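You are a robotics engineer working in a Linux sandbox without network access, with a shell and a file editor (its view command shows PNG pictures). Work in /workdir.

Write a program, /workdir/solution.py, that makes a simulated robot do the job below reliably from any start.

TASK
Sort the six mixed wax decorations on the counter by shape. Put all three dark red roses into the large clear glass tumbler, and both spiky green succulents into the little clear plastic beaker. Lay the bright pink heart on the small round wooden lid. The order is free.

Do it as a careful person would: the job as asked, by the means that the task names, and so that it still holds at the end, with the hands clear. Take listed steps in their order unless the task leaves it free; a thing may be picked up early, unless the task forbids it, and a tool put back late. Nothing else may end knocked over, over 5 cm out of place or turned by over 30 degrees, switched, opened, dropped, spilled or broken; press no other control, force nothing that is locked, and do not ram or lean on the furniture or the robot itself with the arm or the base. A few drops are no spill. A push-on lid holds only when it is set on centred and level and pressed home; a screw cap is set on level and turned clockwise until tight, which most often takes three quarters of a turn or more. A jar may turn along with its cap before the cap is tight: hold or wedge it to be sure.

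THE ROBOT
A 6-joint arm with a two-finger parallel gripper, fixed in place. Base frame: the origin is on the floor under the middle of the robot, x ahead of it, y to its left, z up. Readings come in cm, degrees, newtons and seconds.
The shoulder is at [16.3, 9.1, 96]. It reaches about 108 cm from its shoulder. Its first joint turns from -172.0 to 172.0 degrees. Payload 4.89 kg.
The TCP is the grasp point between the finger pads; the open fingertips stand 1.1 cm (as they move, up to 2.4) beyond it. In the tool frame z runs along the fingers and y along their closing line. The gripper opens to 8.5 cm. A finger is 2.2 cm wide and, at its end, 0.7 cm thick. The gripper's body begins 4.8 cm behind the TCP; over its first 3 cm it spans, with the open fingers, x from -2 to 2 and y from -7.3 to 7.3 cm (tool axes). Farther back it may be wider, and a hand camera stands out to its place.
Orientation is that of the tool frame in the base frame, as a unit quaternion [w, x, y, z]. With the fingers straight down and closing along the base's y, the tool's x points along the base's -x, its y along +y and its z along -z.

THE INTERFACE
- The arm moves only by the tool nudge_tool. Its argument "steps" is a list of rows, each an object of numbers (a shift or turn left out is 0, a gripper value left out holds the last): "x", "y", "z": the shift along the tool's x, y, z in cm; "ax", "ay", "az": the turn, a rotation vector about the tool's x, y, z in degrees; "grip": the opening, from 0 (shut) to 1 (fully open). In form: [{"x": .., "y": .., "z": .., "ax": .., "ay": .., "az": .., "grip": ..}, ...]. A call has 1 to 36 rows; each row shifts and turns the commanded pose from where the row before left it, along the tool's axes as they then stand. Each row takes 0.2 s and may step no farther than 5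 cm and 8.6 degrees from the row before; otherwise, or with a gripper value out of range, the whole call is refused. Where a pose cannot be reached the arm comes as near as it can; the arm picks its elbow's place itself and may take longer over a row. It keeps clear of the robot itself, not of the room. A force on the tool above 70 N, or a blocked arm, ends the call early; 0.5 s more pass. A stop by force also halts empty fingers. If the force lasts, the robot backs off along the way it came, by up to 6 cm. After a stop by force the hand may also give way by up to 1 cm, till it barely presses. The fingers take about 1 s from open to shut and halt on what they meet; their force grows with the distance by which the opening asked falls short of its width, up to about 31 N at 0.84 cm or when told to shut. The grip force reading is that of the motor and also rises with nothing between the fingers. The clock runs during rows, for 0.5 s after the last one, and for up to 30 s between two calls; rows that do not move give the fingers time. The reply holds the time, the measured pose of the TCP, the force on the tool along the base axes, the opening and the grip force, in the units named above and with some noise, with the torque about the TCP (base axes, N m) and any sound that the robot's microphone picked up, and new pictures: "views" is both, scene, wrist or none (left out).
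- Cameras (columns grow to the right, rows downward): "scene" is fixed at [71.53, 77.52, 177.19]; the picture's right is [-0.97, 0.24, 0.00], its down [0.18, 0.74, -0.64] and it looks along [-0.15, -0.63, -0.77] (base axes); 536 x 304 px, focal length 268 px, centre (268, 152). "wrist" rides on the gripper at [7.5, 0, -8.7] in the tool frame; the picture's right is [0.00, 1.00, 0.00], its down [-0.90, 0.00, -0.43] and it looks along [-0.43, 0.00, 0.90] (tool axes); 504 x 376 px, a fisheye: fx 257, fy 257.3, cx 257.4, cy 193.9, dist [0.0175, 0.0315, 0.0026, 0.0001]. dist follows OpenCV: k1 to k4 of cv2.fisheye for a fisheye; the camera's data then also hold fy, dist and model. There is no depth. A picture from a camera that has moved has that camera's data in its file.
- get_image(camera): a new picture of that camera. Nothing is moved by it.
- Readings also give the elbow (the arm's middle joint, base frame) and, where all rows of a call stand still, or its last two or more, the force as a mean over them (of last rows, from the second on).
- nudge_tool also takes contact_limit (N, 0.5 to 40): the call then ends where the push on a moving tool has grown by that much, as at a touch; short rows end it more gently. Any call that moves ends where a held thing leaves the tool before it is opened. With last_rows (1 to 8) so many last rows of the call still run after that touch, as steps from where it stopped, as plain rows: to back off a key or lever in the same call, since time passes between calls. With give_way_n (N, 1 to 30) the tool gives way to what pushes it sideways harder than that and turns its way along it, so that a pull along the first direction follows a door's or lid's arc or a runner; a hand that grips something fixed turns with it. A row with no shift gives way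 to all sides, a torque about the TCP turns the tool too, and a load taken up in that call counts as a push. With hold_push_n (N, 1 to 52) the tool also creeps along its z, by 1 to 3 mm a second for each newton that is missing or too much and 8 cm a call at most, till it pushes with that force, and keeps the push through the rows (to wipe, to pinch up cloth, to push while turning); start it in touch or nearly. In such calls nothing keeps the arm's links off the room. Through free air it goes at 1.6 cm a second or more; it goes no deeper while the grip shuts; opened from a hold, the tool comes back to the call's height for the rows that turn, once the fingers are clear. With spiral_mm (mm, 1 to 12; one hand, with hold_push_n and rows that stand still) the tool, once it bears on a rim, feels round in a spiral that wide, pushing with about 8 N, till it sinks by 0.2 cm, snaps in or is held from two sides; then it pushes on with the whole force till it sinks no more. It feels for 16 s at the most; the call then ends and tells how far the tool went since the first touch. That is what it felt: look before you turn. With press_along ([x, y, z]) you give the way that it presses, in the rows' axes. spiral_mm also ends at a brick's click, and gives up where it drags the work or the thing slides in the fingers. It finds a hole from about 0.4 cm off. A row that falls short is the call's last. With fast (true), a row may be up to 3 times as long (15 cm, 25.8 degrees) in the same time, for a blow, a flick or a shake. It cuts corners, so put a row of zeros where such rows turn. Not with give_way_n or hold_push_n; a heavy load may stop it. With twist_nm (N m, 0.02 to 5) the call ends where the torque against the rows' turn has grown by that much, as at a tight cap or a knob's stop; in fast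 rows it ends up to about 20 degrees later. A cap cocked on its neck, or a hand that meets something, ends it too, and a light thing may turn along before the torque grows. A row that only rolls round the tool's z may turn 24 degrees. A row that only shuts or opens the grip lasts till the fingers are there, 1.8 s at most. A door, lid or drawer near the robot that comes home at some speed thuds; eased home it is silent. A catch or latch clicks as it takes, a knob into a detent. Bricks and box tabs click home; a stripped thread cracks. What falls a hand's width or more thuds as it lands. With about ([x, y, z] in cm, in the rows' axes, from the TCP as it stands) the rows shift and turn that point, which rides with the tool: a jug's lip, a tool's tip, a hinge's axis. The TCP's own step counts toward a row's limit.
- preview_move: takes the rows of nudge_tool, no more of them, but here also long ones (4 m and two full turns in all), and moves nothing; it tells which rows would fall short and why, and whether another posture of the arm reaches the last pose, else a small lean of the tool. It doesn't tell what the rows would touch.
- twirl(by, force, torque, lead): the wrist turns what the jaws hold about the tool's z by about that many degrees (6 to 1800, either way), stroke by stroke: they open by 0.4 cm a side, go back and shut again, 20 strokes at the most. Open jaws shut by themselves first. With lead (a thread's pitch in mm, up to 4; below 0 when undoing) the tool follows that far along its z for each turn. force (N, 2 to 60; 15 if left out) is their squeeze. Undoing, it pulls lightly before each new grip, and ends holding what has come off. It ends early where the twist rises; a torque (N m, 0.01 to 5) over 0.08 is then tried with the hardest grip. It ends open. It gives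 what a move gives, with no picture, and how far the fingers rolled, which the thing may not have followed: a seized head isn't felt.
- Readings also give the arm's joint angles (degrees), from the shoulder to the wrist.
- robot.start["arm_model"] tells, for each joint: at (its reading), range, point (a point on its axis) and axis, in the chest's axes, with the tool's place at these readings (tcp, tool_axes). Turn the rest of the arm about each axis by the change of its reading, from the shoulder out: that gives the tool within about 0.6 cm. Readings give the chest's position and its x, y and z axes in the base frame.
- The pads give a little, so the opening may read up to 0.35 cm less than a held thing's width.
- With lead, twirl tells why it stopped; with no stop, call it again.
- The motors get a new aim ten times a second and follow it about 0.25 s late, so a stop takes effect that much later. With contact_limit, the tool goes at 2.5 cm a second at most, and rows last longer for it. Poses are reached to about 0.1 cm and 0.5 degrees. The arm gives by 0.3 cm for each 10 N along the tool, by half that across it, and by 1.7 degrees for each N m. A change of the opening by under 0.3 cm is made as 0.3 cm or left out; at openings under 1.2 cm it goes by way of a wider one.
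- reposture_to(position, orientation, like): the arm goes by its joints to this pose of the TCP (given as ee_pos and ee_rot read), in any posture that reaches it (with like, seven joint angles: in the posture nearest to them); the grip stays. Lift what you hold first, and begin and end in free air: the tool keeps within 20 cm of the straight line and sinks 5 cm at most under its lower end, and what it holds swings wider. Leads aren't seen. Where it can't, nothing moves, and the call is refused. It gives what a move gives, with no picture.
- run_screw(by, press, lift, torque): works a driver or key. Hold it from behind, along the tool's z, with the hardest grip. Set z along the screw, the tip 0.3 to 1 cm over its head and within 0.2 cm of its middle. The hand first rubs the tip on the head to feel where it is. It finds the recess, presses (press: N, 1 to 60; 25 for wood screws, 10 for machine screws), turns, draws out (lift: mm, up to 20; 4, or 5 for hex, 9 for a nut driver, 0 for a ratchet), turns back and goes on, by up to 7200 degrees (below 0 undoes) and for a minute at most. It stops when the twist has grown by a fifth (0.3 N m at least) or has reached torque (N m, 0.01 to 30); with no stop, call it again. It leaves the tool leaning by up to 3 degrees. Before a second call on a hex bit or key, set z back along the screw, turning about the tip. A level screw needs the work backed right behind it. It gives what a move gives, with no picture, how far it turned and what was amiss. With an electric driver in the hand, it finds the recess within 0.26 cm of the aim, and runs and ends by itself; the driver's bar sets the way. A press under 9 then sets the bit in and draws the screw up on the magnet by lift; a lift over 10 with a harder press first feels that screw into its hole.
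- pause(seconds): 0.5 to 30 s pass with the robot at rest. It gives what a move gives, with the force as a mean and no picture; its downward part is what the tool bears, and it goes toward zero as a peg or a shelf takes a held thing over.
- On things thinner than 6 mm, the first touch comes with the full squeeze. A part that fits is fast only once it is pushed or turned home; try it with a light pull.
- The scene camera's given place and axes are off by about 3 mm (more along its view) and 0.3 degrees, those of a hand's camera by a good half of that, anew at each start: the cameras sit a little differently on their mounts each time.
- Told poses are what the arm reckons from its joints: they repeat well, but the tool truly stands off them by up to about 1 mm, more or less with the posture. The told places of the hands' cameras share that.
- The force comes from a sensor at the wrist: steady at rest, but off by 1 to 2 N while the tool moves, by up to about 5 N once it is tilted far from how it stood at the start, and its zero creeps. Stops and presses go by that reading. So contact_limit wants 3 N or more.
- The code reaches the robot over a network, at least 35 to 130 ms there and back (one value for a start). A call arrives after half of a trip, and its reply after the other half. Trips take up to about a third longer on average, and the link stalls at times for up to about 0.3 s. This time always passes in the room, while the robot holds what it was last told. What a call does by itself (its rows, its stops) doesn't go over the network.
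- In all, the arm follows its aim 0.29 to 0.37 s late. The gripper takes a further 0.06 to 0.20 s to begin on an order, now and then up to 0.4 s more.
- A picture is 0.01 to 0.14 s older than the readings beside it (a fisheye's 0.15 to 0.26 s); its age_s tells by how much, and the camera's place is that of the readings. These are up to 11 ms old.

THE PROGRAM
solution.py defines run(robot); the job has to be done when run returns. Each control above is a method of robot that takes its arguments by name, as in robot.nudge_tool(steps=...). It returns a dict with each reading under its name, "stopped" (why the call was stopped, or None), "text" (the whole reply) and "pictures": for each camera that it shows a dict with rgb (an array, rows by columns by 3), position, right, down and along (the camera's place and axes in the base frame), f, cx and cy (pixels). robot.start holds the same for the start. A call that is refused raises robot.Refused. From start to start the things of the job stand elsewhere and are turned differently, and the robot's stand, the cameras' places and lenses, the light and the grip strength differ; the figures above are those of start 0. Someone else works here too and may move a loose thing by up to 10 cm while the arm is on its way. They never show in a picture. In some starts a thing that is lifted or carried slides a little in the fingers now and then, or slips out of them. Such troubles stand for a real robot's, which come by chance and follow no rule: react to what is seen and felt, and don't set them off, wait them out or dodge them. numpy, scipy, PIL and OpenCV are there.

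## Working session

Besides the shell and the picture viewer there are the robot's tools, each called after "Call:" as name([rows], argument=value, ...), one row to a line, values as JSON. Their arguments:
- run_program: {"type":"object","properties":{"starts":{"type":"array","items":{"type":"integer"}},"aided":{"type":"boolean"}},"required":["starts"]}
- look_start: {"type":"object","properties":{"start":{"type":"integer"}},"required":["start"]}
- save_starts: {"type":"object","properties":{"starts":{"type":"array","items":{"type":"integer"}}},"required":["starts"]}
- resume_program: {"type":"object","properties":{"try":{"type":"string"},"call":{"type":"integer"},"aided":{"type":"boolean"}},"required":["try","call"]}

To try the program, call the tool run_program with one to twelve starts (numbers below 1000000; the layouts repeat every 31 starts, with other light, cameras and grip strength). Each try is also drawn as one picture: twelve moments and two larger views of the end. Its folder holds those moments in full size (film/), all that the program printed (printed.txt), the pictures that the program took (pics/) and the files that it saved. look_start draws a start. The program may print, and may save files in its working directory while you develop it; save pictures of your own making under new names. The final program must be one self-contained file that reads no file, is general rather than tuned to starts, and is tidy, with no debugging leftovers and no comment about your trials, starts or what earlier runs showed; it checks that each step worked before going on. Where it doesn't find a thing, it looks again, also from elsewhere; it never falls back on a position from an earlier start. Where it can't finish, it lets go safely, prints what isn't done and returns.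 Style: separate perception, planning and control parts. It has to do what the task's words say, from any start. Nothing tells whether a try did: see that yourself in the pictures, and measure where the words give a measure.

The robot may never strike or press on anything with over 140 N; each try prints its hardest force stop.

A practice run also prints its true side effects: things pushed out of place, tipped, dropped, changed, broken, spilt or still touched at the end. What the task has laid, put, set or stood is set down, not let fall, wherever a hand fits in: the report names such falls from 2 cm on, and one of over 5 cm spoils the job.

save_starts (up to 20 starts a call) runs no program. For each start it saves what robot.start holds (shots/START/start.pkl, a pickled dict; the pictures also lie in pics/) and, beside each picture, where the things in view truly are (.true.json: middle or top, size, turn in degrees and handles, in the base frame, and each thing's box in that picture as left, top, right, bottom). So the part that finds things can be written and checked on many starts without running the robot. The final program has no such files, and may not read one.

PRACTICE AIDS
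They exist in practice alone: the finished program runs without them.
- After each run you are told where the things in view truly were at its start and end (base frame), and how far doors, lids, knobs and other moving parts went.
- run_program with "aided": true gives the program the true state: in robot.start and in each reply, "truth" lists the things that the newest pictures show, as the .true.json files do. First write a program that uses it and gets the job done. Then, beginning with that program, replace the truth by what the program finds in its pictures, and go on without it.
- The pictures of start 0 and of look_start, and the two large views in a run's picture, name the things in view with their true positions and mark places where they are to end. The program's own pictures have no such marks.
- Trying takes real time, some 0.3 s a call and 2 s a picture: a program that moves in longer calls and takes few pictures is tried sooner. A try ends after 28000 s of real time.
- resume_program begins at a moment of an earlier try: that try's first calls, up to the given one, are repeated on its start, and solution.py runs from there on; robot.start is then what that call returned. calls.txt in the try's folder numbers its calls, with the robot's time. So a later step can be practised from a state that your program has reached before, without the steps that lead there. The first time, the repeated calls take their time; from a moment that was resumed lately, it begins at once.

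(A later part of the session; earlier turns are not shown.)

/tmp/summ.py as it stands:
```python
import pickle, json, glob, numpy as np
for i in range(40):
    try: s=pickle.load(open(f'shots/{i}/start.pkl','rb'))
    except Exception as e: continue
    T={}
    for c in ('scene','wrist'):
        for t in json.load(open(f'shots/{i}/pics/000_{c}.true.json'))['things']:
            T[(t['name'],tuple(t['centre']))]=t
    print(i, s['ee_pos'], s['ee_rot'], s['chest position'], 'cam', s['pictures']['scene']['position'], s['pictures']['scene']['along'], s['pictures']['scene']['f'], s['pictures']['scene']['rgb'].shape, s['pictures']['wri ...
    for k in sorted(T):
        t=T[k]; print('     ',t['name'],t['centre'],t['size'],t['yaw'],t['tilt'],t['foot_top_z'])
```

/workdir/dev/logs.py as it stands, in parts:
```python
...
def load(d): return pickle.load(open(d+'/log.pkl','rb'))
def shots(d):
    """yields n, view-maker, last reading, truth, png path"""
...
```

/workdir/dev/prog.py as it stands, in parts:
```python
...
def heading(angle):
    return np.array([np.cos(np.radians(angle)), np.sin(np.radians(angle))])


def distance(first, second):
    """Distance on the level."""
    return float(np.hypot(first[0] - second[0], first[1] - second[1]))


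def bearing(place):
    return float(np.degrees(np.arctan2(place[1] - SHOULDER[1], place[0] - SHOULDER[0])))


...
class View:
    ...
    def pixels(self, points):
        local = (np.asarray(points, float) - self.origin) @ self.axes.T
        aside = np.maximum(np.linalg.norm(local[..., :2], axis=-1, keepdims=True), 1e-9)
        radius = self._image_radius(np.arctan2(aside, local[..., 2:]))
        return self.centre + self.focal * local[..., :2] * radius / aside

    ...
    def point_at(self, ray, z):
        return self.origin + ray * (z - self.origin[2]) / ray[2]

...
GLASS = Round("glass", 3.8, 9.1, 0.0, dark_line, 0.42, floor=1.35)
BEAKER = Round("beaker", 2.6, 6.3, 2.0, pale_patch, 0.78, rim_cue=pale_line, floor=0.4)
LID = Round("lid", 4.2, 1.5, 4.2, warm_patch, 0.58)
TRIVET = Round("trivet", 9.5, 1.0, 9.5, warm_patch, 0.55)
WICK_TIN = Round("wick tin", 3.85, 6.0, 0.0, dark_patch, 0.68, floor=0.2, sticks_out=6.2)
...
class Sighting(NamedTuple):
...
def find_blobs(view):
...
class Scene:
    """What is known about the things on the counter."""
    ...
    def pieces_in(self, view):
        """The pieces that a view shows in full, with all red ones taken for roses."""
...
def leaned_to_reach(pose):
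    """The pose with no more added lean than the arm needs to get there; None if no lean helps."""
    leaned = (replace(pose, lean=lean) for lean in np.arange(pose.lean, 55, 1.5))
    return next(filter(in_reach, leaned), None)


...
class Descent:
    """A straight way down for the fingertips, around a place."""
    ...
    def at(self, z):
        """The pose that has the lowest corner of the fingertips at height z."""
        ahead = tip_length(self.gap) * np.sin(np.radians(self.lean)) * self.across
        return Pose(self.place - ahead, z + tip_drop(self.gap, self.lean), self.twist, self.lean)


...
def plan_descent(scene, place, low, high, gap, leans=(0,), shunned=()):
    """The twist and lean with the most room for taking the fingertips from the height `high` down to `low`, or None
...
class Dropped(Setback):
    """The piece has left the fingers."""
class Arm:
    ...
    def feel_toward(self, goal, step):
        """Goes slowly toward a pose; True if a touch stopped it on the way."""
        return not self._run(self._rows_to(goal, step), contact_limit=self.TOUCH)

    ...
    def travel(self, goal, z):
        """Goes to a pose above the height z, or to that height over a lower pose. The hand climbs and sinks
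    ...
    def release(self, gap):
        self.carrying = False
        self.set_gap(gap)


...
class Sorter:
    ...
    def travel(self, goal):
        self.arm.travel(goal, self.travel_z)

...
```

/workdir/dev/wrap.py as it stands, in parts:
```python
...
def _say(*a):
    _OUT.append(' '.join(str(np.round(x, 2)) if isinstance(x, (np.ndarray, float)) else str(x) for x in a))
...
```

View /workdir/dev/o.png

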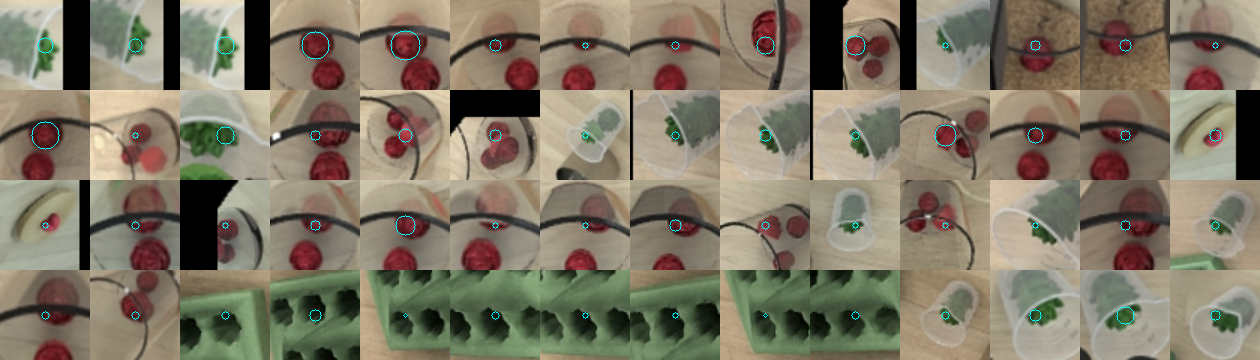

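```bash
cd /workdir; cat > dev/t14.py <<'E'
import sys,glob,numpy as np,cv2
sys.path.insert(0,'/workdir/dev'); import logs,prog
from prog import *
N={'candle glass':GLASS,'plastic beaker':BEAKER,'wooden candle lid':LID,'wick tin':WICK_TIN,'number two cork trivet':TRIVET}
tot=0;crops=[];small=[]
for d in sorted(sum((glob.glob('/workdir/runs/'+p) for p in sys.argv[1:]),[])):
    S=list(logs.shots(d)); K={}
    for s in S[::-1]:
        for t in s[3]: K[(t['name'],tuple(t['size']))]=t
    for n,mk,last,T,f in S[:70]:
        for t in T: K[(t['name'],tuple(t['size']))]=t
        if last['gripper_force']>1.5 or n==0: continue
        sc=Scene(91.)
        for t in K.values():
            if t['name'] in N: sc.rounds[N[t['name']]]=Sighting(1,np.array(t['centre'][:2]))
        v=mk()
        W=[t for t in K.values() if t['name'] in('wax rose','wax heart','wax succulent')]
        for b in find_blobs(v):
            p=v.point_at(b.ray,93)
            if b.whole and min(distance(t['centre'],p) for t in W)>7: small.append((round(b.angle*np.linalg.norm(p-v.origin),1),b.red,d[14:],n))
        for p in sc.pieces_in(v):
            tot+=1
            t=min(W,key=lambda t:distance(t['centre'],p.place)); e=distance(t['centre'],p.place)
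            if e>1.5 or (t['name']=='wax succulent')==p.kind.red:
                print(d[14:],n,p.kind.name,p.place.round(1),round(p.width,1),round(p.seen_from),'nearest',t['name'],t['centre'])
                x,y=v.pixels(np.append(p.place,p.base+.7)).astype(int); im=cv2.resize(cv2.copyMakeBorder(cv2.imread(f),40,40,40,40,0)[y+10:y+70,x+10:x+70],(90,90)); crops.append(im)
print(tot,len(crops),sorted(small)[-8:])
crops=crops[:42]; crops+=[np.zeros((90,90,3),np.uint8)]*(-len(crops)%14)
if crops: cv2.imwrite('/workdir/dev/o.png',np.vstack([np.hstack(crops[i:i+14]) for i in range(0,len(crops),14)]))
E
python3 dev/t14.py '01[245]_*' | tail -25
cat > dev/droptest.py <<'E'


# ---------------- recovery test: leave pieces in awkward places ----------------
_deliver = Sorter.deliver
_done = []
def _things(robot):
    K = {}
    for _, _, r in _P.log:
        for t in r.get('truth') or []:
            if 'size' in t: K[(t['name'], tuple(t['size']))] = t
    return K
def _deliver_test(self, kind):
    K = _things(self.robot); P = {k[0]: np.array(t['centre'][:2]) for k, t in K.items()}
    n = sum(k is kind for k in _done); r = self.arm.gap / 2 + 0.25
    out = lambda name, R, a=0: P[name] + (R + r) * heading(bearing(P[name]) + a)
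    others = [p for p in self.scene.loose if p.kind is kind]
    plan = SCENARIOS[int(abs(self.robot.start['ee_pos'][1]) * 100) % len(SCENARIOS)].get(kind.name, [])
    if n < len(plan):
        _done.append(kind); what = plan[n]; tw = 0; z = None
        if what == 'mould' and 'decoration mould' in P: spot, z = P['decoration mould'] + (0.5, 0.7), 93.6
        elif what == 'behind glass': spot, z = out('candle glass', 4.6), 96.5
        elif what == 'before glass': spot, z = out('candle glass', 4.4, 180), 96.5
        elif what == 'beside beaker': spot, z, tw = out('plastic beaker', 2.8, 60), 93.5, 60
        elif what == 'trivet edge': spot, z = out('number two cork trivet', 9.5), 91.3
        elif what == 'lid': spot, z = P['wooden candle lid'] + 2.9 * heading(bearing(P['wooden candle lid']) + 180), 92.8
        elif what == 'touching' and others: spot, z = others[0].place + (others[0].width / 2 + r - 0.15) * heading(bearing(others[0].place) + 180), 92.15
        else: spot, z = P['number two cork trivet'] + 14 * heading(bearing(P['number two cork trivet']) + 50), 103.5
        d = plan_descent(self.scene, spot, z, z + 2, self.arm.gap)
        pose = leaned_to_reach(Descent(spot, self.arm.gap, tw, 0).at(z))
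        self.travel(pose); self.arm.feel_toward(pose, 0.4); self.arm.release(self.arm.gap + 0.8)
        _say('#%d' % _P.n, 'TEST', kind.name, what, spot); print('TEST', kind.name, what)
        self.attempts[kind] -= 1
        raise Dropped('test')
    return _deliver(self, kind)
Sorter.deliver = _deliver_test
SCENARIOS = [
    {'heart': ['high'], 'succulent': ['mould', 'beside beaker'], 'rose': ['touching', 'behind glass', 'lid']},
    {'heart': ['trivet edge'], 'succulent': ['touching', 'high', 'before glass'], 'rose': ['mould', 'high', 'trivet edge']},
]
E
cat dev/prog.py dev/wrap.py dev/droptest.py > solution.py; python3 -m py_compile solution.py; rm -rf __pycache__; python3 - <<'E'
import pickle
print([(s,int(abs(pickle.load(open(f'/workdir/shots/{s}/start.pkl','rb'))['ee_pos'][1])*100)%2) for s in (0,1,2,7,13,14,22,24,25,26,27,29)])
E
```

```text
1868 0 [(np.float64(0.5), False, '015_start80', 62), (np.float64(0.5), False, '015_start80', 62), (np.float64(0.7), False, '015_start80', 62), (np.float64(0.7), False, '015_start80', 62), (np.float64(0.7), False, '015_start80', 88), (np.float64(0.7), False, '015_start80', 88), (np.float64(0.9), False, '015_start80', 62), (np.float64(0.9), False, '015_start80', 88)]
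[(0, 1), (1, 1), (2, 1), (7, 1), (13, 1), (14, 1), (22, 1), (24, 1), (25, 0), (26, 0), (27, 0), (29, 0)]
```

Call:
run_program(starts=[25,26,29,1,14,24], aided=true)

```text
start 25: the program ran to its end; ended at 1857 s after 740 calls; force stops 0; side effects: none; picture: runs/016_start25/film.png
truly, at the start (base frame, cm): wax rose middle [50.4, 20.0, 93.0], turned -90.0 degrees; candle glass middle [62.5, -14.5, 95.6], turned -121.0 degrees; wax rose middle [56.2, 19.3, 93.0], turned -55.0 degrees; wax rose middle [57.9, 24.3, 92.9], turned -89.0 degrees; wax succulent middle [53.7, 14.4, 93.2], turned -90.0 degrees; plastic beaker middle [63.6, 1.4, 94.2], turned 124.0 degrees; wax succulent middle [61.5, 17.9, 93.1], turned -100.0 degrees; wax heart middle [53.7, 25.6, 92.7], turned -90.0 degrees; wooden candle lid middle [67.7, 44.4, 91.7], turned -19.0 degrees; decoration mould middle [76.2, -12.4, 92.1], turned -78.0 degrees
truly, at the end (base frame, cm): wax rose middle [60.5, -14.0, 93.5], turned -65.0 degrees; candle glass middle [62.5, -14.5, 95.6], turned -121.0 degrees; wax rose middle [67.3, -14.1, 92.0], turned -61.0 degrees; wax rose middle [63.6, -14.8, 93.2], turned -126.0 degrees; wax succulent middle [65.3, 5.1, 92.2], turned -42.0 degrees; plastic beaker middle [63.6, 1.4, 94.2], turned 124.0 degrees; wax succulent middle [63.5, 1.5, 92.6], turned -98.0 degrees; decoration mould middle [76.2, -12.4, 92.1], turned -78.0 degrees; kitchen roll middle [101.3, -31.4, 102.5], turned -90.0 degrees; number two cork trivet middle [56.9, 20.0, 91.5], turned -90.0 degrees; wick tin middle [90.3, 18.6, 94.0], turned -90.0 degrees
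truly, parts that move: left wax counter cupboard door turns from 0 (shut) to 94 (open) degrees: 0 at the start, 0 to 0 on the way, 0 at the end; top wax counter drawer slides from 0 (shut) to 475 (open) mm: 0 at the start, 0 to 0 on the way, 0 at the end; second wax counter drawer slides from 0 (shut) to 475 (open) mm: 0 at the start, 0 to 0 on the way, 0 at the end
TEST succulent mould
Setback: test.
TEST succulent beside beaker
Setback: test.
Setback: a heart is no longer where it was.
Setback: a succulent is no longer where it was.
Setback: a succulent is no longer where it was.
Setback: a succulent is no longer where it was.
TEST heart high
Setback: test.
Setback: a succulent is no longer where it was.
Setback: a succulent is no longer where it was.
Setback: a succulent is no longer where it was.
Setback: a succulent is no longer where it was.
Setback: a succulent is no longer where it was.
TEST rose touching
Setback: test.
TEST rose behind glass
Setback: test.
TEST rose lid
Setback: test.
Setback: a rose is no longer where it was.
Setback: a rose is no longer where it was.
Setback: a rose is no longer where it was.
Setback: a rose is no longer where it was.
Setback: a rose is no longer where it was.
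Setback: a rose is no longer where it was.
Setback: a rose is no longer where it was.
Setback: a rose is no longer where it was.
Not done: 1 of 3 rose(s) not known to be at the glass.
Not done: 1 of 2 succulent(s) not known to be at the beaker.

start 26: the program ran to its end; ended at 2312 s after 973 calls; force stops 0; side effects: wax rose on the floor; wax heart was dropped, not set down; wax rose was dropped, not set down; picture: runs/016_start26/film.png
truly, at the start (base frame, cm): wax rose middle [55.0, 24.5, 93.0], turned 13.0 degrees; candle glass middle [60.5, -15.8, 95.6], turned -148.0 degrees; wax rose middle [60.8, 24.5, 93.0], turned 32.0 degrees; wax rose middle [68.1, 28.6, 92.9], turned 96.0 degrees; wax succulent middle [60.2, 19.0, 93.2], turned 152.0 degrees; plastic beaker middle [81.4, 11.8, 94.2], turned 78.0 degrees; wax succulent middle [66.9, 20.4, 93.1], turned 17.0 degrees; wax heart middle [57.1, 29.1, 92.7], turned -9.0 degrees; wooden candle lid middle [61.2, 41.5, 91.7], turned 109.0 degrees
truly, at the end (base frame, cm): candle glass middle [60.5, -15.8, 95.6], turned -148.0 degrees; wax rose middle [66.4, -16.4, 92.0], turned -3.0 degrees; wax succulent middle [81.3, 11.8, 92.6], turned 119.0 degrees; plastic beaker middle [81.3, 12.0, 94.2], turned 79.0 degrees; wax succulent middle [83.0, 16.0, 92.2], turned 46.0 degrees; wax heart middle [61.0, 41.3, 93.2], turned 61.0 degrees; wooden candle lid middle [61.2, 41.5, 91.7], turned 108.0 degrees; number two cork trivet middle [62.1, 25.0, 91.5], turned -90.0 degrees
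truly, parts that move: left wax counter cupboard door turns from 0 (shut) to 94 (open) degrees: 0 at the start, 0 to 0 on the way, 0 at the end; top wax counter drawer slides from 0 (shut) to 475 (open) mm: 0 at the start, 0 to 0 on the way, 0 at the end
TEST heart high
Setback: test.
Setback: a succulent is no longer where it was.
TEST succulent mould
Setback: test.
TEST succulent beside beaker
Setback: test.
Setback: a succulent is no longer where it was.
Setback: a succulent is no longer where it was.
Setback: a succulent is no longer where it was.
Setback: a succulent is no longer where it was.
Setback: a succulent is no longer where it was.
Setback: a succulent is no longer where it was.
Setback: a succulent is no longer where it was.
TEST rose touching
Setback: test.
TEST rose behind glass
Setback: test.
TEST rose lid
Setback: test.
Setback: a rose is no longer where it was.
Setback: a rose is no longer where it was.
Setback: a rose is no longer where it was.
Setback: a rose is no longer where it was.
Setback: a rose is no longer where it was.
Setback: a rose is no longer where it was.
Setback: a rose is no longer where it was.
Setback: a rose is no longer where it was.
Setback: a rose is no longer where it was.
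Not done: 2 of 3 rose(s) not known to be at the glass.
Not done: 1 of 2 succulent(s) not known to be at the beaker.

start 29: the program ran to its end; ended at 1783 s after 730 calls; force stops 0; side effects: none; picture: runs/016_start29/film.png
truly, at the start (base frame, cm): wax rose middle [64.6, 37.0, 93.0], turned -179.0 degrees; candle glass middle [77.2, 1.4, 95.6], turned -157.0 degrees; wax rose middle [74.7, 28.0, 93.0], turned 80.0 degrees; wax rose middle [73.2, 38.0, 92.9], turned -90.0 degrees; wax succulent middle [68.2, 31.5, 93.2], turned -99.0 degrees; plastic beaker middle [63.0, 15.6, 94.2], turned 84.0 degrees; wax succulent middle [75.3, 33.4, 93.1], turned 110.0 degrees; wax heart middle [69.3, 39.2, 92.7], turned -3.0 degrees; wooden candle lid middle [57.5, 52.7, 91.7], turned -127.0 degrees
truly, at the end (base frame, cm): wax rose middle [74.3, 7.7, 93.5], turned 21.0 degrees; candle glass middle [76.3, 7.7, 95.6], turned -159.0 degrees; wax rose middle [82.1, 8.7, 92.0], turned 89.0 degrees; wax rose middle [77.6, 8.1, 93.2], turned -95.0 degrees; wax succulent middle [64.5, 19.8, 92.2], turned -31.0 degrees; plastic beaker middle [63.1, 15.6, 94.2], turned 85.0 degrees; wax succulent middle [62.9, 15.5, 92.6], turned 42.0 degrees; wax heart middle [57.0, 52.8, 93.2], turned -15.0 degrees; wooden candle lid middle [57.5, 52.7, 91.7], turned -127.0 degrees; decoration mould middle [89.3, 0.0, 92.1], turned -78.0 degrees; candle wick middle [95.3, 22.0, 97.3], turned -90.0 degrees; candle wick middle [93.7, 23.4, 97.3], turned 30.0 degrees; candle wick middle [96.9, 23.6, 97.3], turned -50.0 degrees; candle wick middle [95.2, 25.2, 97.3], turned -10.0 degrees; wick tin middle [95.3, 23.6, 94.0], turned -90.0 degrees; number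 two cork trivet middle [70.0, 32.4, 91.5], turned -90.0 degrees
truly, parts that move: top wax counter drawer slides from 0 (shut) to 475 (open) mm: 0 at the start, 0 to 0 on the way, 0 at the end; second wax counter drawer slides from 0 (shut) to 475 (open) mm: 0 at the start, 0 to 0 on the way, 0 at the end
TEST succulent mould
Setback: test.
TEST succulent beside beaker
Setback: test.
TEST heart high
Setback: test.
Setback: a succulent is no longer where it was.
Setback: a succulent is no longer where it was.
Setback: a succulent is no longer where it was.
Setback: a succulent is no longer where it was.
Setback: a succulent is no longer where it was.
Setback: a succulent is no longer where it was.
Setback: a succulent is no longer where it was.
Setback: a succulent is no longer where it was.
TEST rose touching
Setback: test.
TEST rose behind glass
Setback: test.
TEST rose lid
Setback: test.
Setback: a rose is no longer where it was.
Setback: a rose is no longer where it was.
Setback: a rose is no longer where it was.
Setback: a rose is no longer where it was.
Setback: a rose is no longer where it was.
Setback: a rose is no longer where it was.
Setback: a rose is no longer where it was.
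Setback: a rose is no longer where it was.
Not done: 1 of 3 rose(s) not known to be at the glass.
Not done: 1 of 2 succulent(s) not known to be at the beaker.

start 1: the program ran to its end; ended at 858 s after 417 calls; force stops 0; side effects: none; picture: runs/016_start1/film.png
truly, at the start (base frame, cm): wax rose middle [59.5, 37.5, 93.0], turned 58.0 degrees; candle glass middle [68.5, 0.7, 95.6], turned -2.0 degrees; wax rose middle [64.1, 24.4, 93.0], turned -90.0 degrees; wax rose middle [54.1, 31.1, 92.9], turned 57.0 degrees; wax succulent middle [57.7, 24.4, 93.2], turned -90.0 degrees; plastic beaker middle [54.4, -3.5, 94.2], turned -156.0 degrees; wax succulent middle [64.6, 28.8, 93.1], turned 98.0 degrees; wax heart middle [58.5, 28.8, 92.7], turned -2.0 degrees; wooden candle lid middle [68.8, 53.9, 91.7], turned -17.0 degrees
truly, at the end (base frame, cm): candle glass middle [68.5, 0.7, 95.6], turned -2.0 degrees; wax succulent middle [54.2, -3.6, 92.6], turned -103.0 degrees; plastic beaker middle [54.3, -3.4, 94.2], turned -156.0 degrees; wax succulent middle [53.9, -3.2, 95.3], turned 29.0 degrees; wax heart middle [69.0, 53.9, 93.2], turned 63.0 degrees; wooden candle lid middle [68.8, 53.9, 91.7], turned -17.0 degrees; number two cork trivet middle [61.0, 30.0, 91.5], turned -90.0 degrees
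truly, parts that move: left wax counter cupboard door turns from 0 (shut) to 94 (open) degrees: 0 at the start, 0 to 0 on the way, 0 at the end
TEST succulent touching
Setback: test.
TEST heart trivet edge
Setback: test.
TEST succulent high
Setback: test.
TEST succulent before glass
Setback: test.
Setback: the piece slipped out of the fingers.
Setback: a rose is no longer where it was.
TEST rose mould
Setback: test.
TEST rose high
Setback: test.
TEST rose trivet edge
Setback: test.
All six decorations are sorted.

start 14: the program ran to its end; ended at 873 s after 424 calls; force stops 0; side effects: none; picture: runs/016_start14/film.png
truly, at the start (base frame, cm): wax rose middle [64.8, 1.8, 93.0], turned 98.0 degrees; candle glass middle [56.0, -22.3, 95.6], turned -153.0 degrees; wax rose middle [68.2, -4.4, 93.0], turned -90.0 degrees; wax rose middle [68.2, 6.8, 92.9], turned -90.0 degrees; wax succulent middle [61.8, -4.4, 93.2], turned -90.0 degrees; plastic beaker middle [71.7, -20.3, 94.2], turned 73.0 degrees; wax succulent middle [71.2, 2.3, 93.1], turned 77.0 degrees; wax heart middle [59.9, 2.8, 92.7], turned -138.0 degrees; wooden candle lid middle [67.7, 26.6, 91.7], turned -31.0 degrees; number two cork trivet middle [65.0, 1.2, 91.5], turned -90.0 degrees
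truly, at the end (base frame, cm): candle glass middle [56.0, -22.3, 95.6], turned -153.0 degrees; wax succulent middle [71.3, -19.6, 95.3], turned -124.0 degrees; plastic beaker middle [71.7, -20.3, 94.2], turned 73.0 degrees; wax succulent middle [71.8, -20.5, 92.7], turned -136.0 degrees; wax heart middle [67.7, 26.4, 93.2], turned -91.0 degrees; wooden candle lid middle [67.7, 26.6, 91.7], turned -31.0 degrees; number two cork trivet middle [65.0, 1.2, 91.5], turned -90.0 degrees; candle wick middle [88.7, 18.4, 97.3], turned 30.0 degrees; candle wick middle [90.2, 20.2, 97.3], turned -10.0 degrees; candle wick middle [90.3, 17.0, 97.3], turned -90.0 degrees; soy wax slab middle [80.3, 46.8, 96.4], turned -93.0 degrees; candle wick middle [91.9, 18.6, 97.3], turned -50.0 degrees; wick tin middle [90.3, 18.6, 94.0], turned -90.0 degrees
truly, parts that move: right wax counter cupboard door turns from 0 (shut) to 94 (open) degrees: 0 at the start, 0 to 0 on the way, 0 at the end
TEST heart trivet edge
Setback: test.
TEST succulent touching
Setback: test.
TEST succulent high
Setback: test.
TEST succulent before glass
Setback: test.
Setback: a heart is no longer where it was.
Setback: the piece slipped out of the fingers.
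TEST rose mould
Setback: test.
TEST rose high
Setback: test.
TEST rose trivet edge
Setback: test.
All six decorations are sorted.

start 24: the program ran to its end; ended at 837 s after 403 calls; force stops 0; side effects: none; picture: runs/016_start24/film.png
truly, at the start (base frame, cm): wax rose middle [63.5, 20.2, 93.0], turned -90.0 degrees; candle glass middle [82.1, 4.2, 95.6], turned -111.0 degrees; wax rose middle [71.7, 17.7, 93.0], turned -18.0 degrees; wax rose middle [69.5, 24.1, 92.9], turned -134.0 degrees; wax succulent middle [66.8, 14.6, 93.2], turned -90.0 degrees; plastic beaker middle [60.9, -13.2, 94.2], turned 137.0 degrees; wax succulent middle [76.5, 20.2, 93.1], turned -90.0 degrees; wax heart middle [63.8, 24.5, 92.7], turned 82.0 degrees; wooden candle lid middle [65.8, 38.0, 91.7], turned -153.0 degrees
truly, at the end (base frame, cm): candle glass middle [82.1, 4.2, 95.6], turned -111.0 degrees; wax rose middle [81.6, 4.2, 97.5], turned -109.0 degrees; wax succulent middle [61.2, -13.6, 95.3], turned -142.0 degrees; plastic beaker middle [60.8, -12.9, 94.2], turned 138.0 degrees; wax succulent middle [60.7, -12.7, 92.7], turned 40.0 degrees; wax heart middle [65.9, 38.4, 93.2], turned 55.0 degrees; wooden candle lid middle [65.8, 38.0, 91.7], turned -153.0 degrees; number two cork trivet middle [70.0, 20.2, 91.5], turned -90.0 degrees
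truly, parts that move: left wax counter cupboard door turns from 0 (shut) to 94 (open) degrees: 0 at the start, 0 to 0 on the way, 0 at the end
Setback: a succulent is no longer where it was.
TEST succulent touching
Setback: test.
TEST succulent high
Setback: test.
TEST succulent before glass
Setback: test.
TEST heart trivet edge
Setback: test.
TEST rose mould
Setback: test.
TEST rose high
Setback: test.
TEST rose trivet edge
Setback: test.
All six decorations are sorted.
```

```bash
cd /workdir; python3 dev/summ.py '016_*' | grep -v "^    "
```

```text
016_start1 n 6 ok  gf 8-19 max 19 F 2 min sc [0.92, 0.62, 0.82] lowerF 0 
016_start14 n 6 ok  gf 7-19 max 37 F 2 min sc [0.93, 0.77, 0.75] lowerF 0 
016_start24 n 6 BAD [('wax rose', [81.6, 4.2, 97.5])] gf 7-18 max 30 F 2 min sc [0.79, 0.56, 0.78] lowerF 0 
016_start25 n 6 BAD [('wax rose', [67.3, -14.1, 92.0]), ('wax succulent', [65.3, 5.1, 92.2])] gf 8-23 max 23 F 3 min sc [0.92, 0.58, 0.8] lowerF 0 
016_start26 n 6 BAD [('wax rose', [66.4, -16.4, 92.0]), ('wax rose', [57.4, 31.3, 0.9]), ('wax succulent', [83.0, 16.0, 92.2])] gf 4-18 max 18 F 4 min sc [0.95, 0.64, 0.75] lowerF 0 
016_start29 n 6 BAD [('wax rose', [82.1, 8.7, 92.0]), ('wax succulent', [64.5, 19.8, 92.2])] gf 8-20 max 32 F 2 min sc [0.93, 0.69, 0.85] lowerF 0 ['#32 candle glass moved 6.4']
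```

```bash
cd /workdir; ls; ls runs | tail -20; wc -l dev/prog.py
```

```text
dev
pics
runs
shots
solution.py
start0
014_start8
014_start9
015_start62
015_start64
015_start66
015_start69
015_start73
015_start76
015_start77
015_start80
015_start81
015_start82
015_start84
015_start85
016_start1
016_start14
016_start24
016_start25
016_start26
016_start29
1085 dev/prog.py
```

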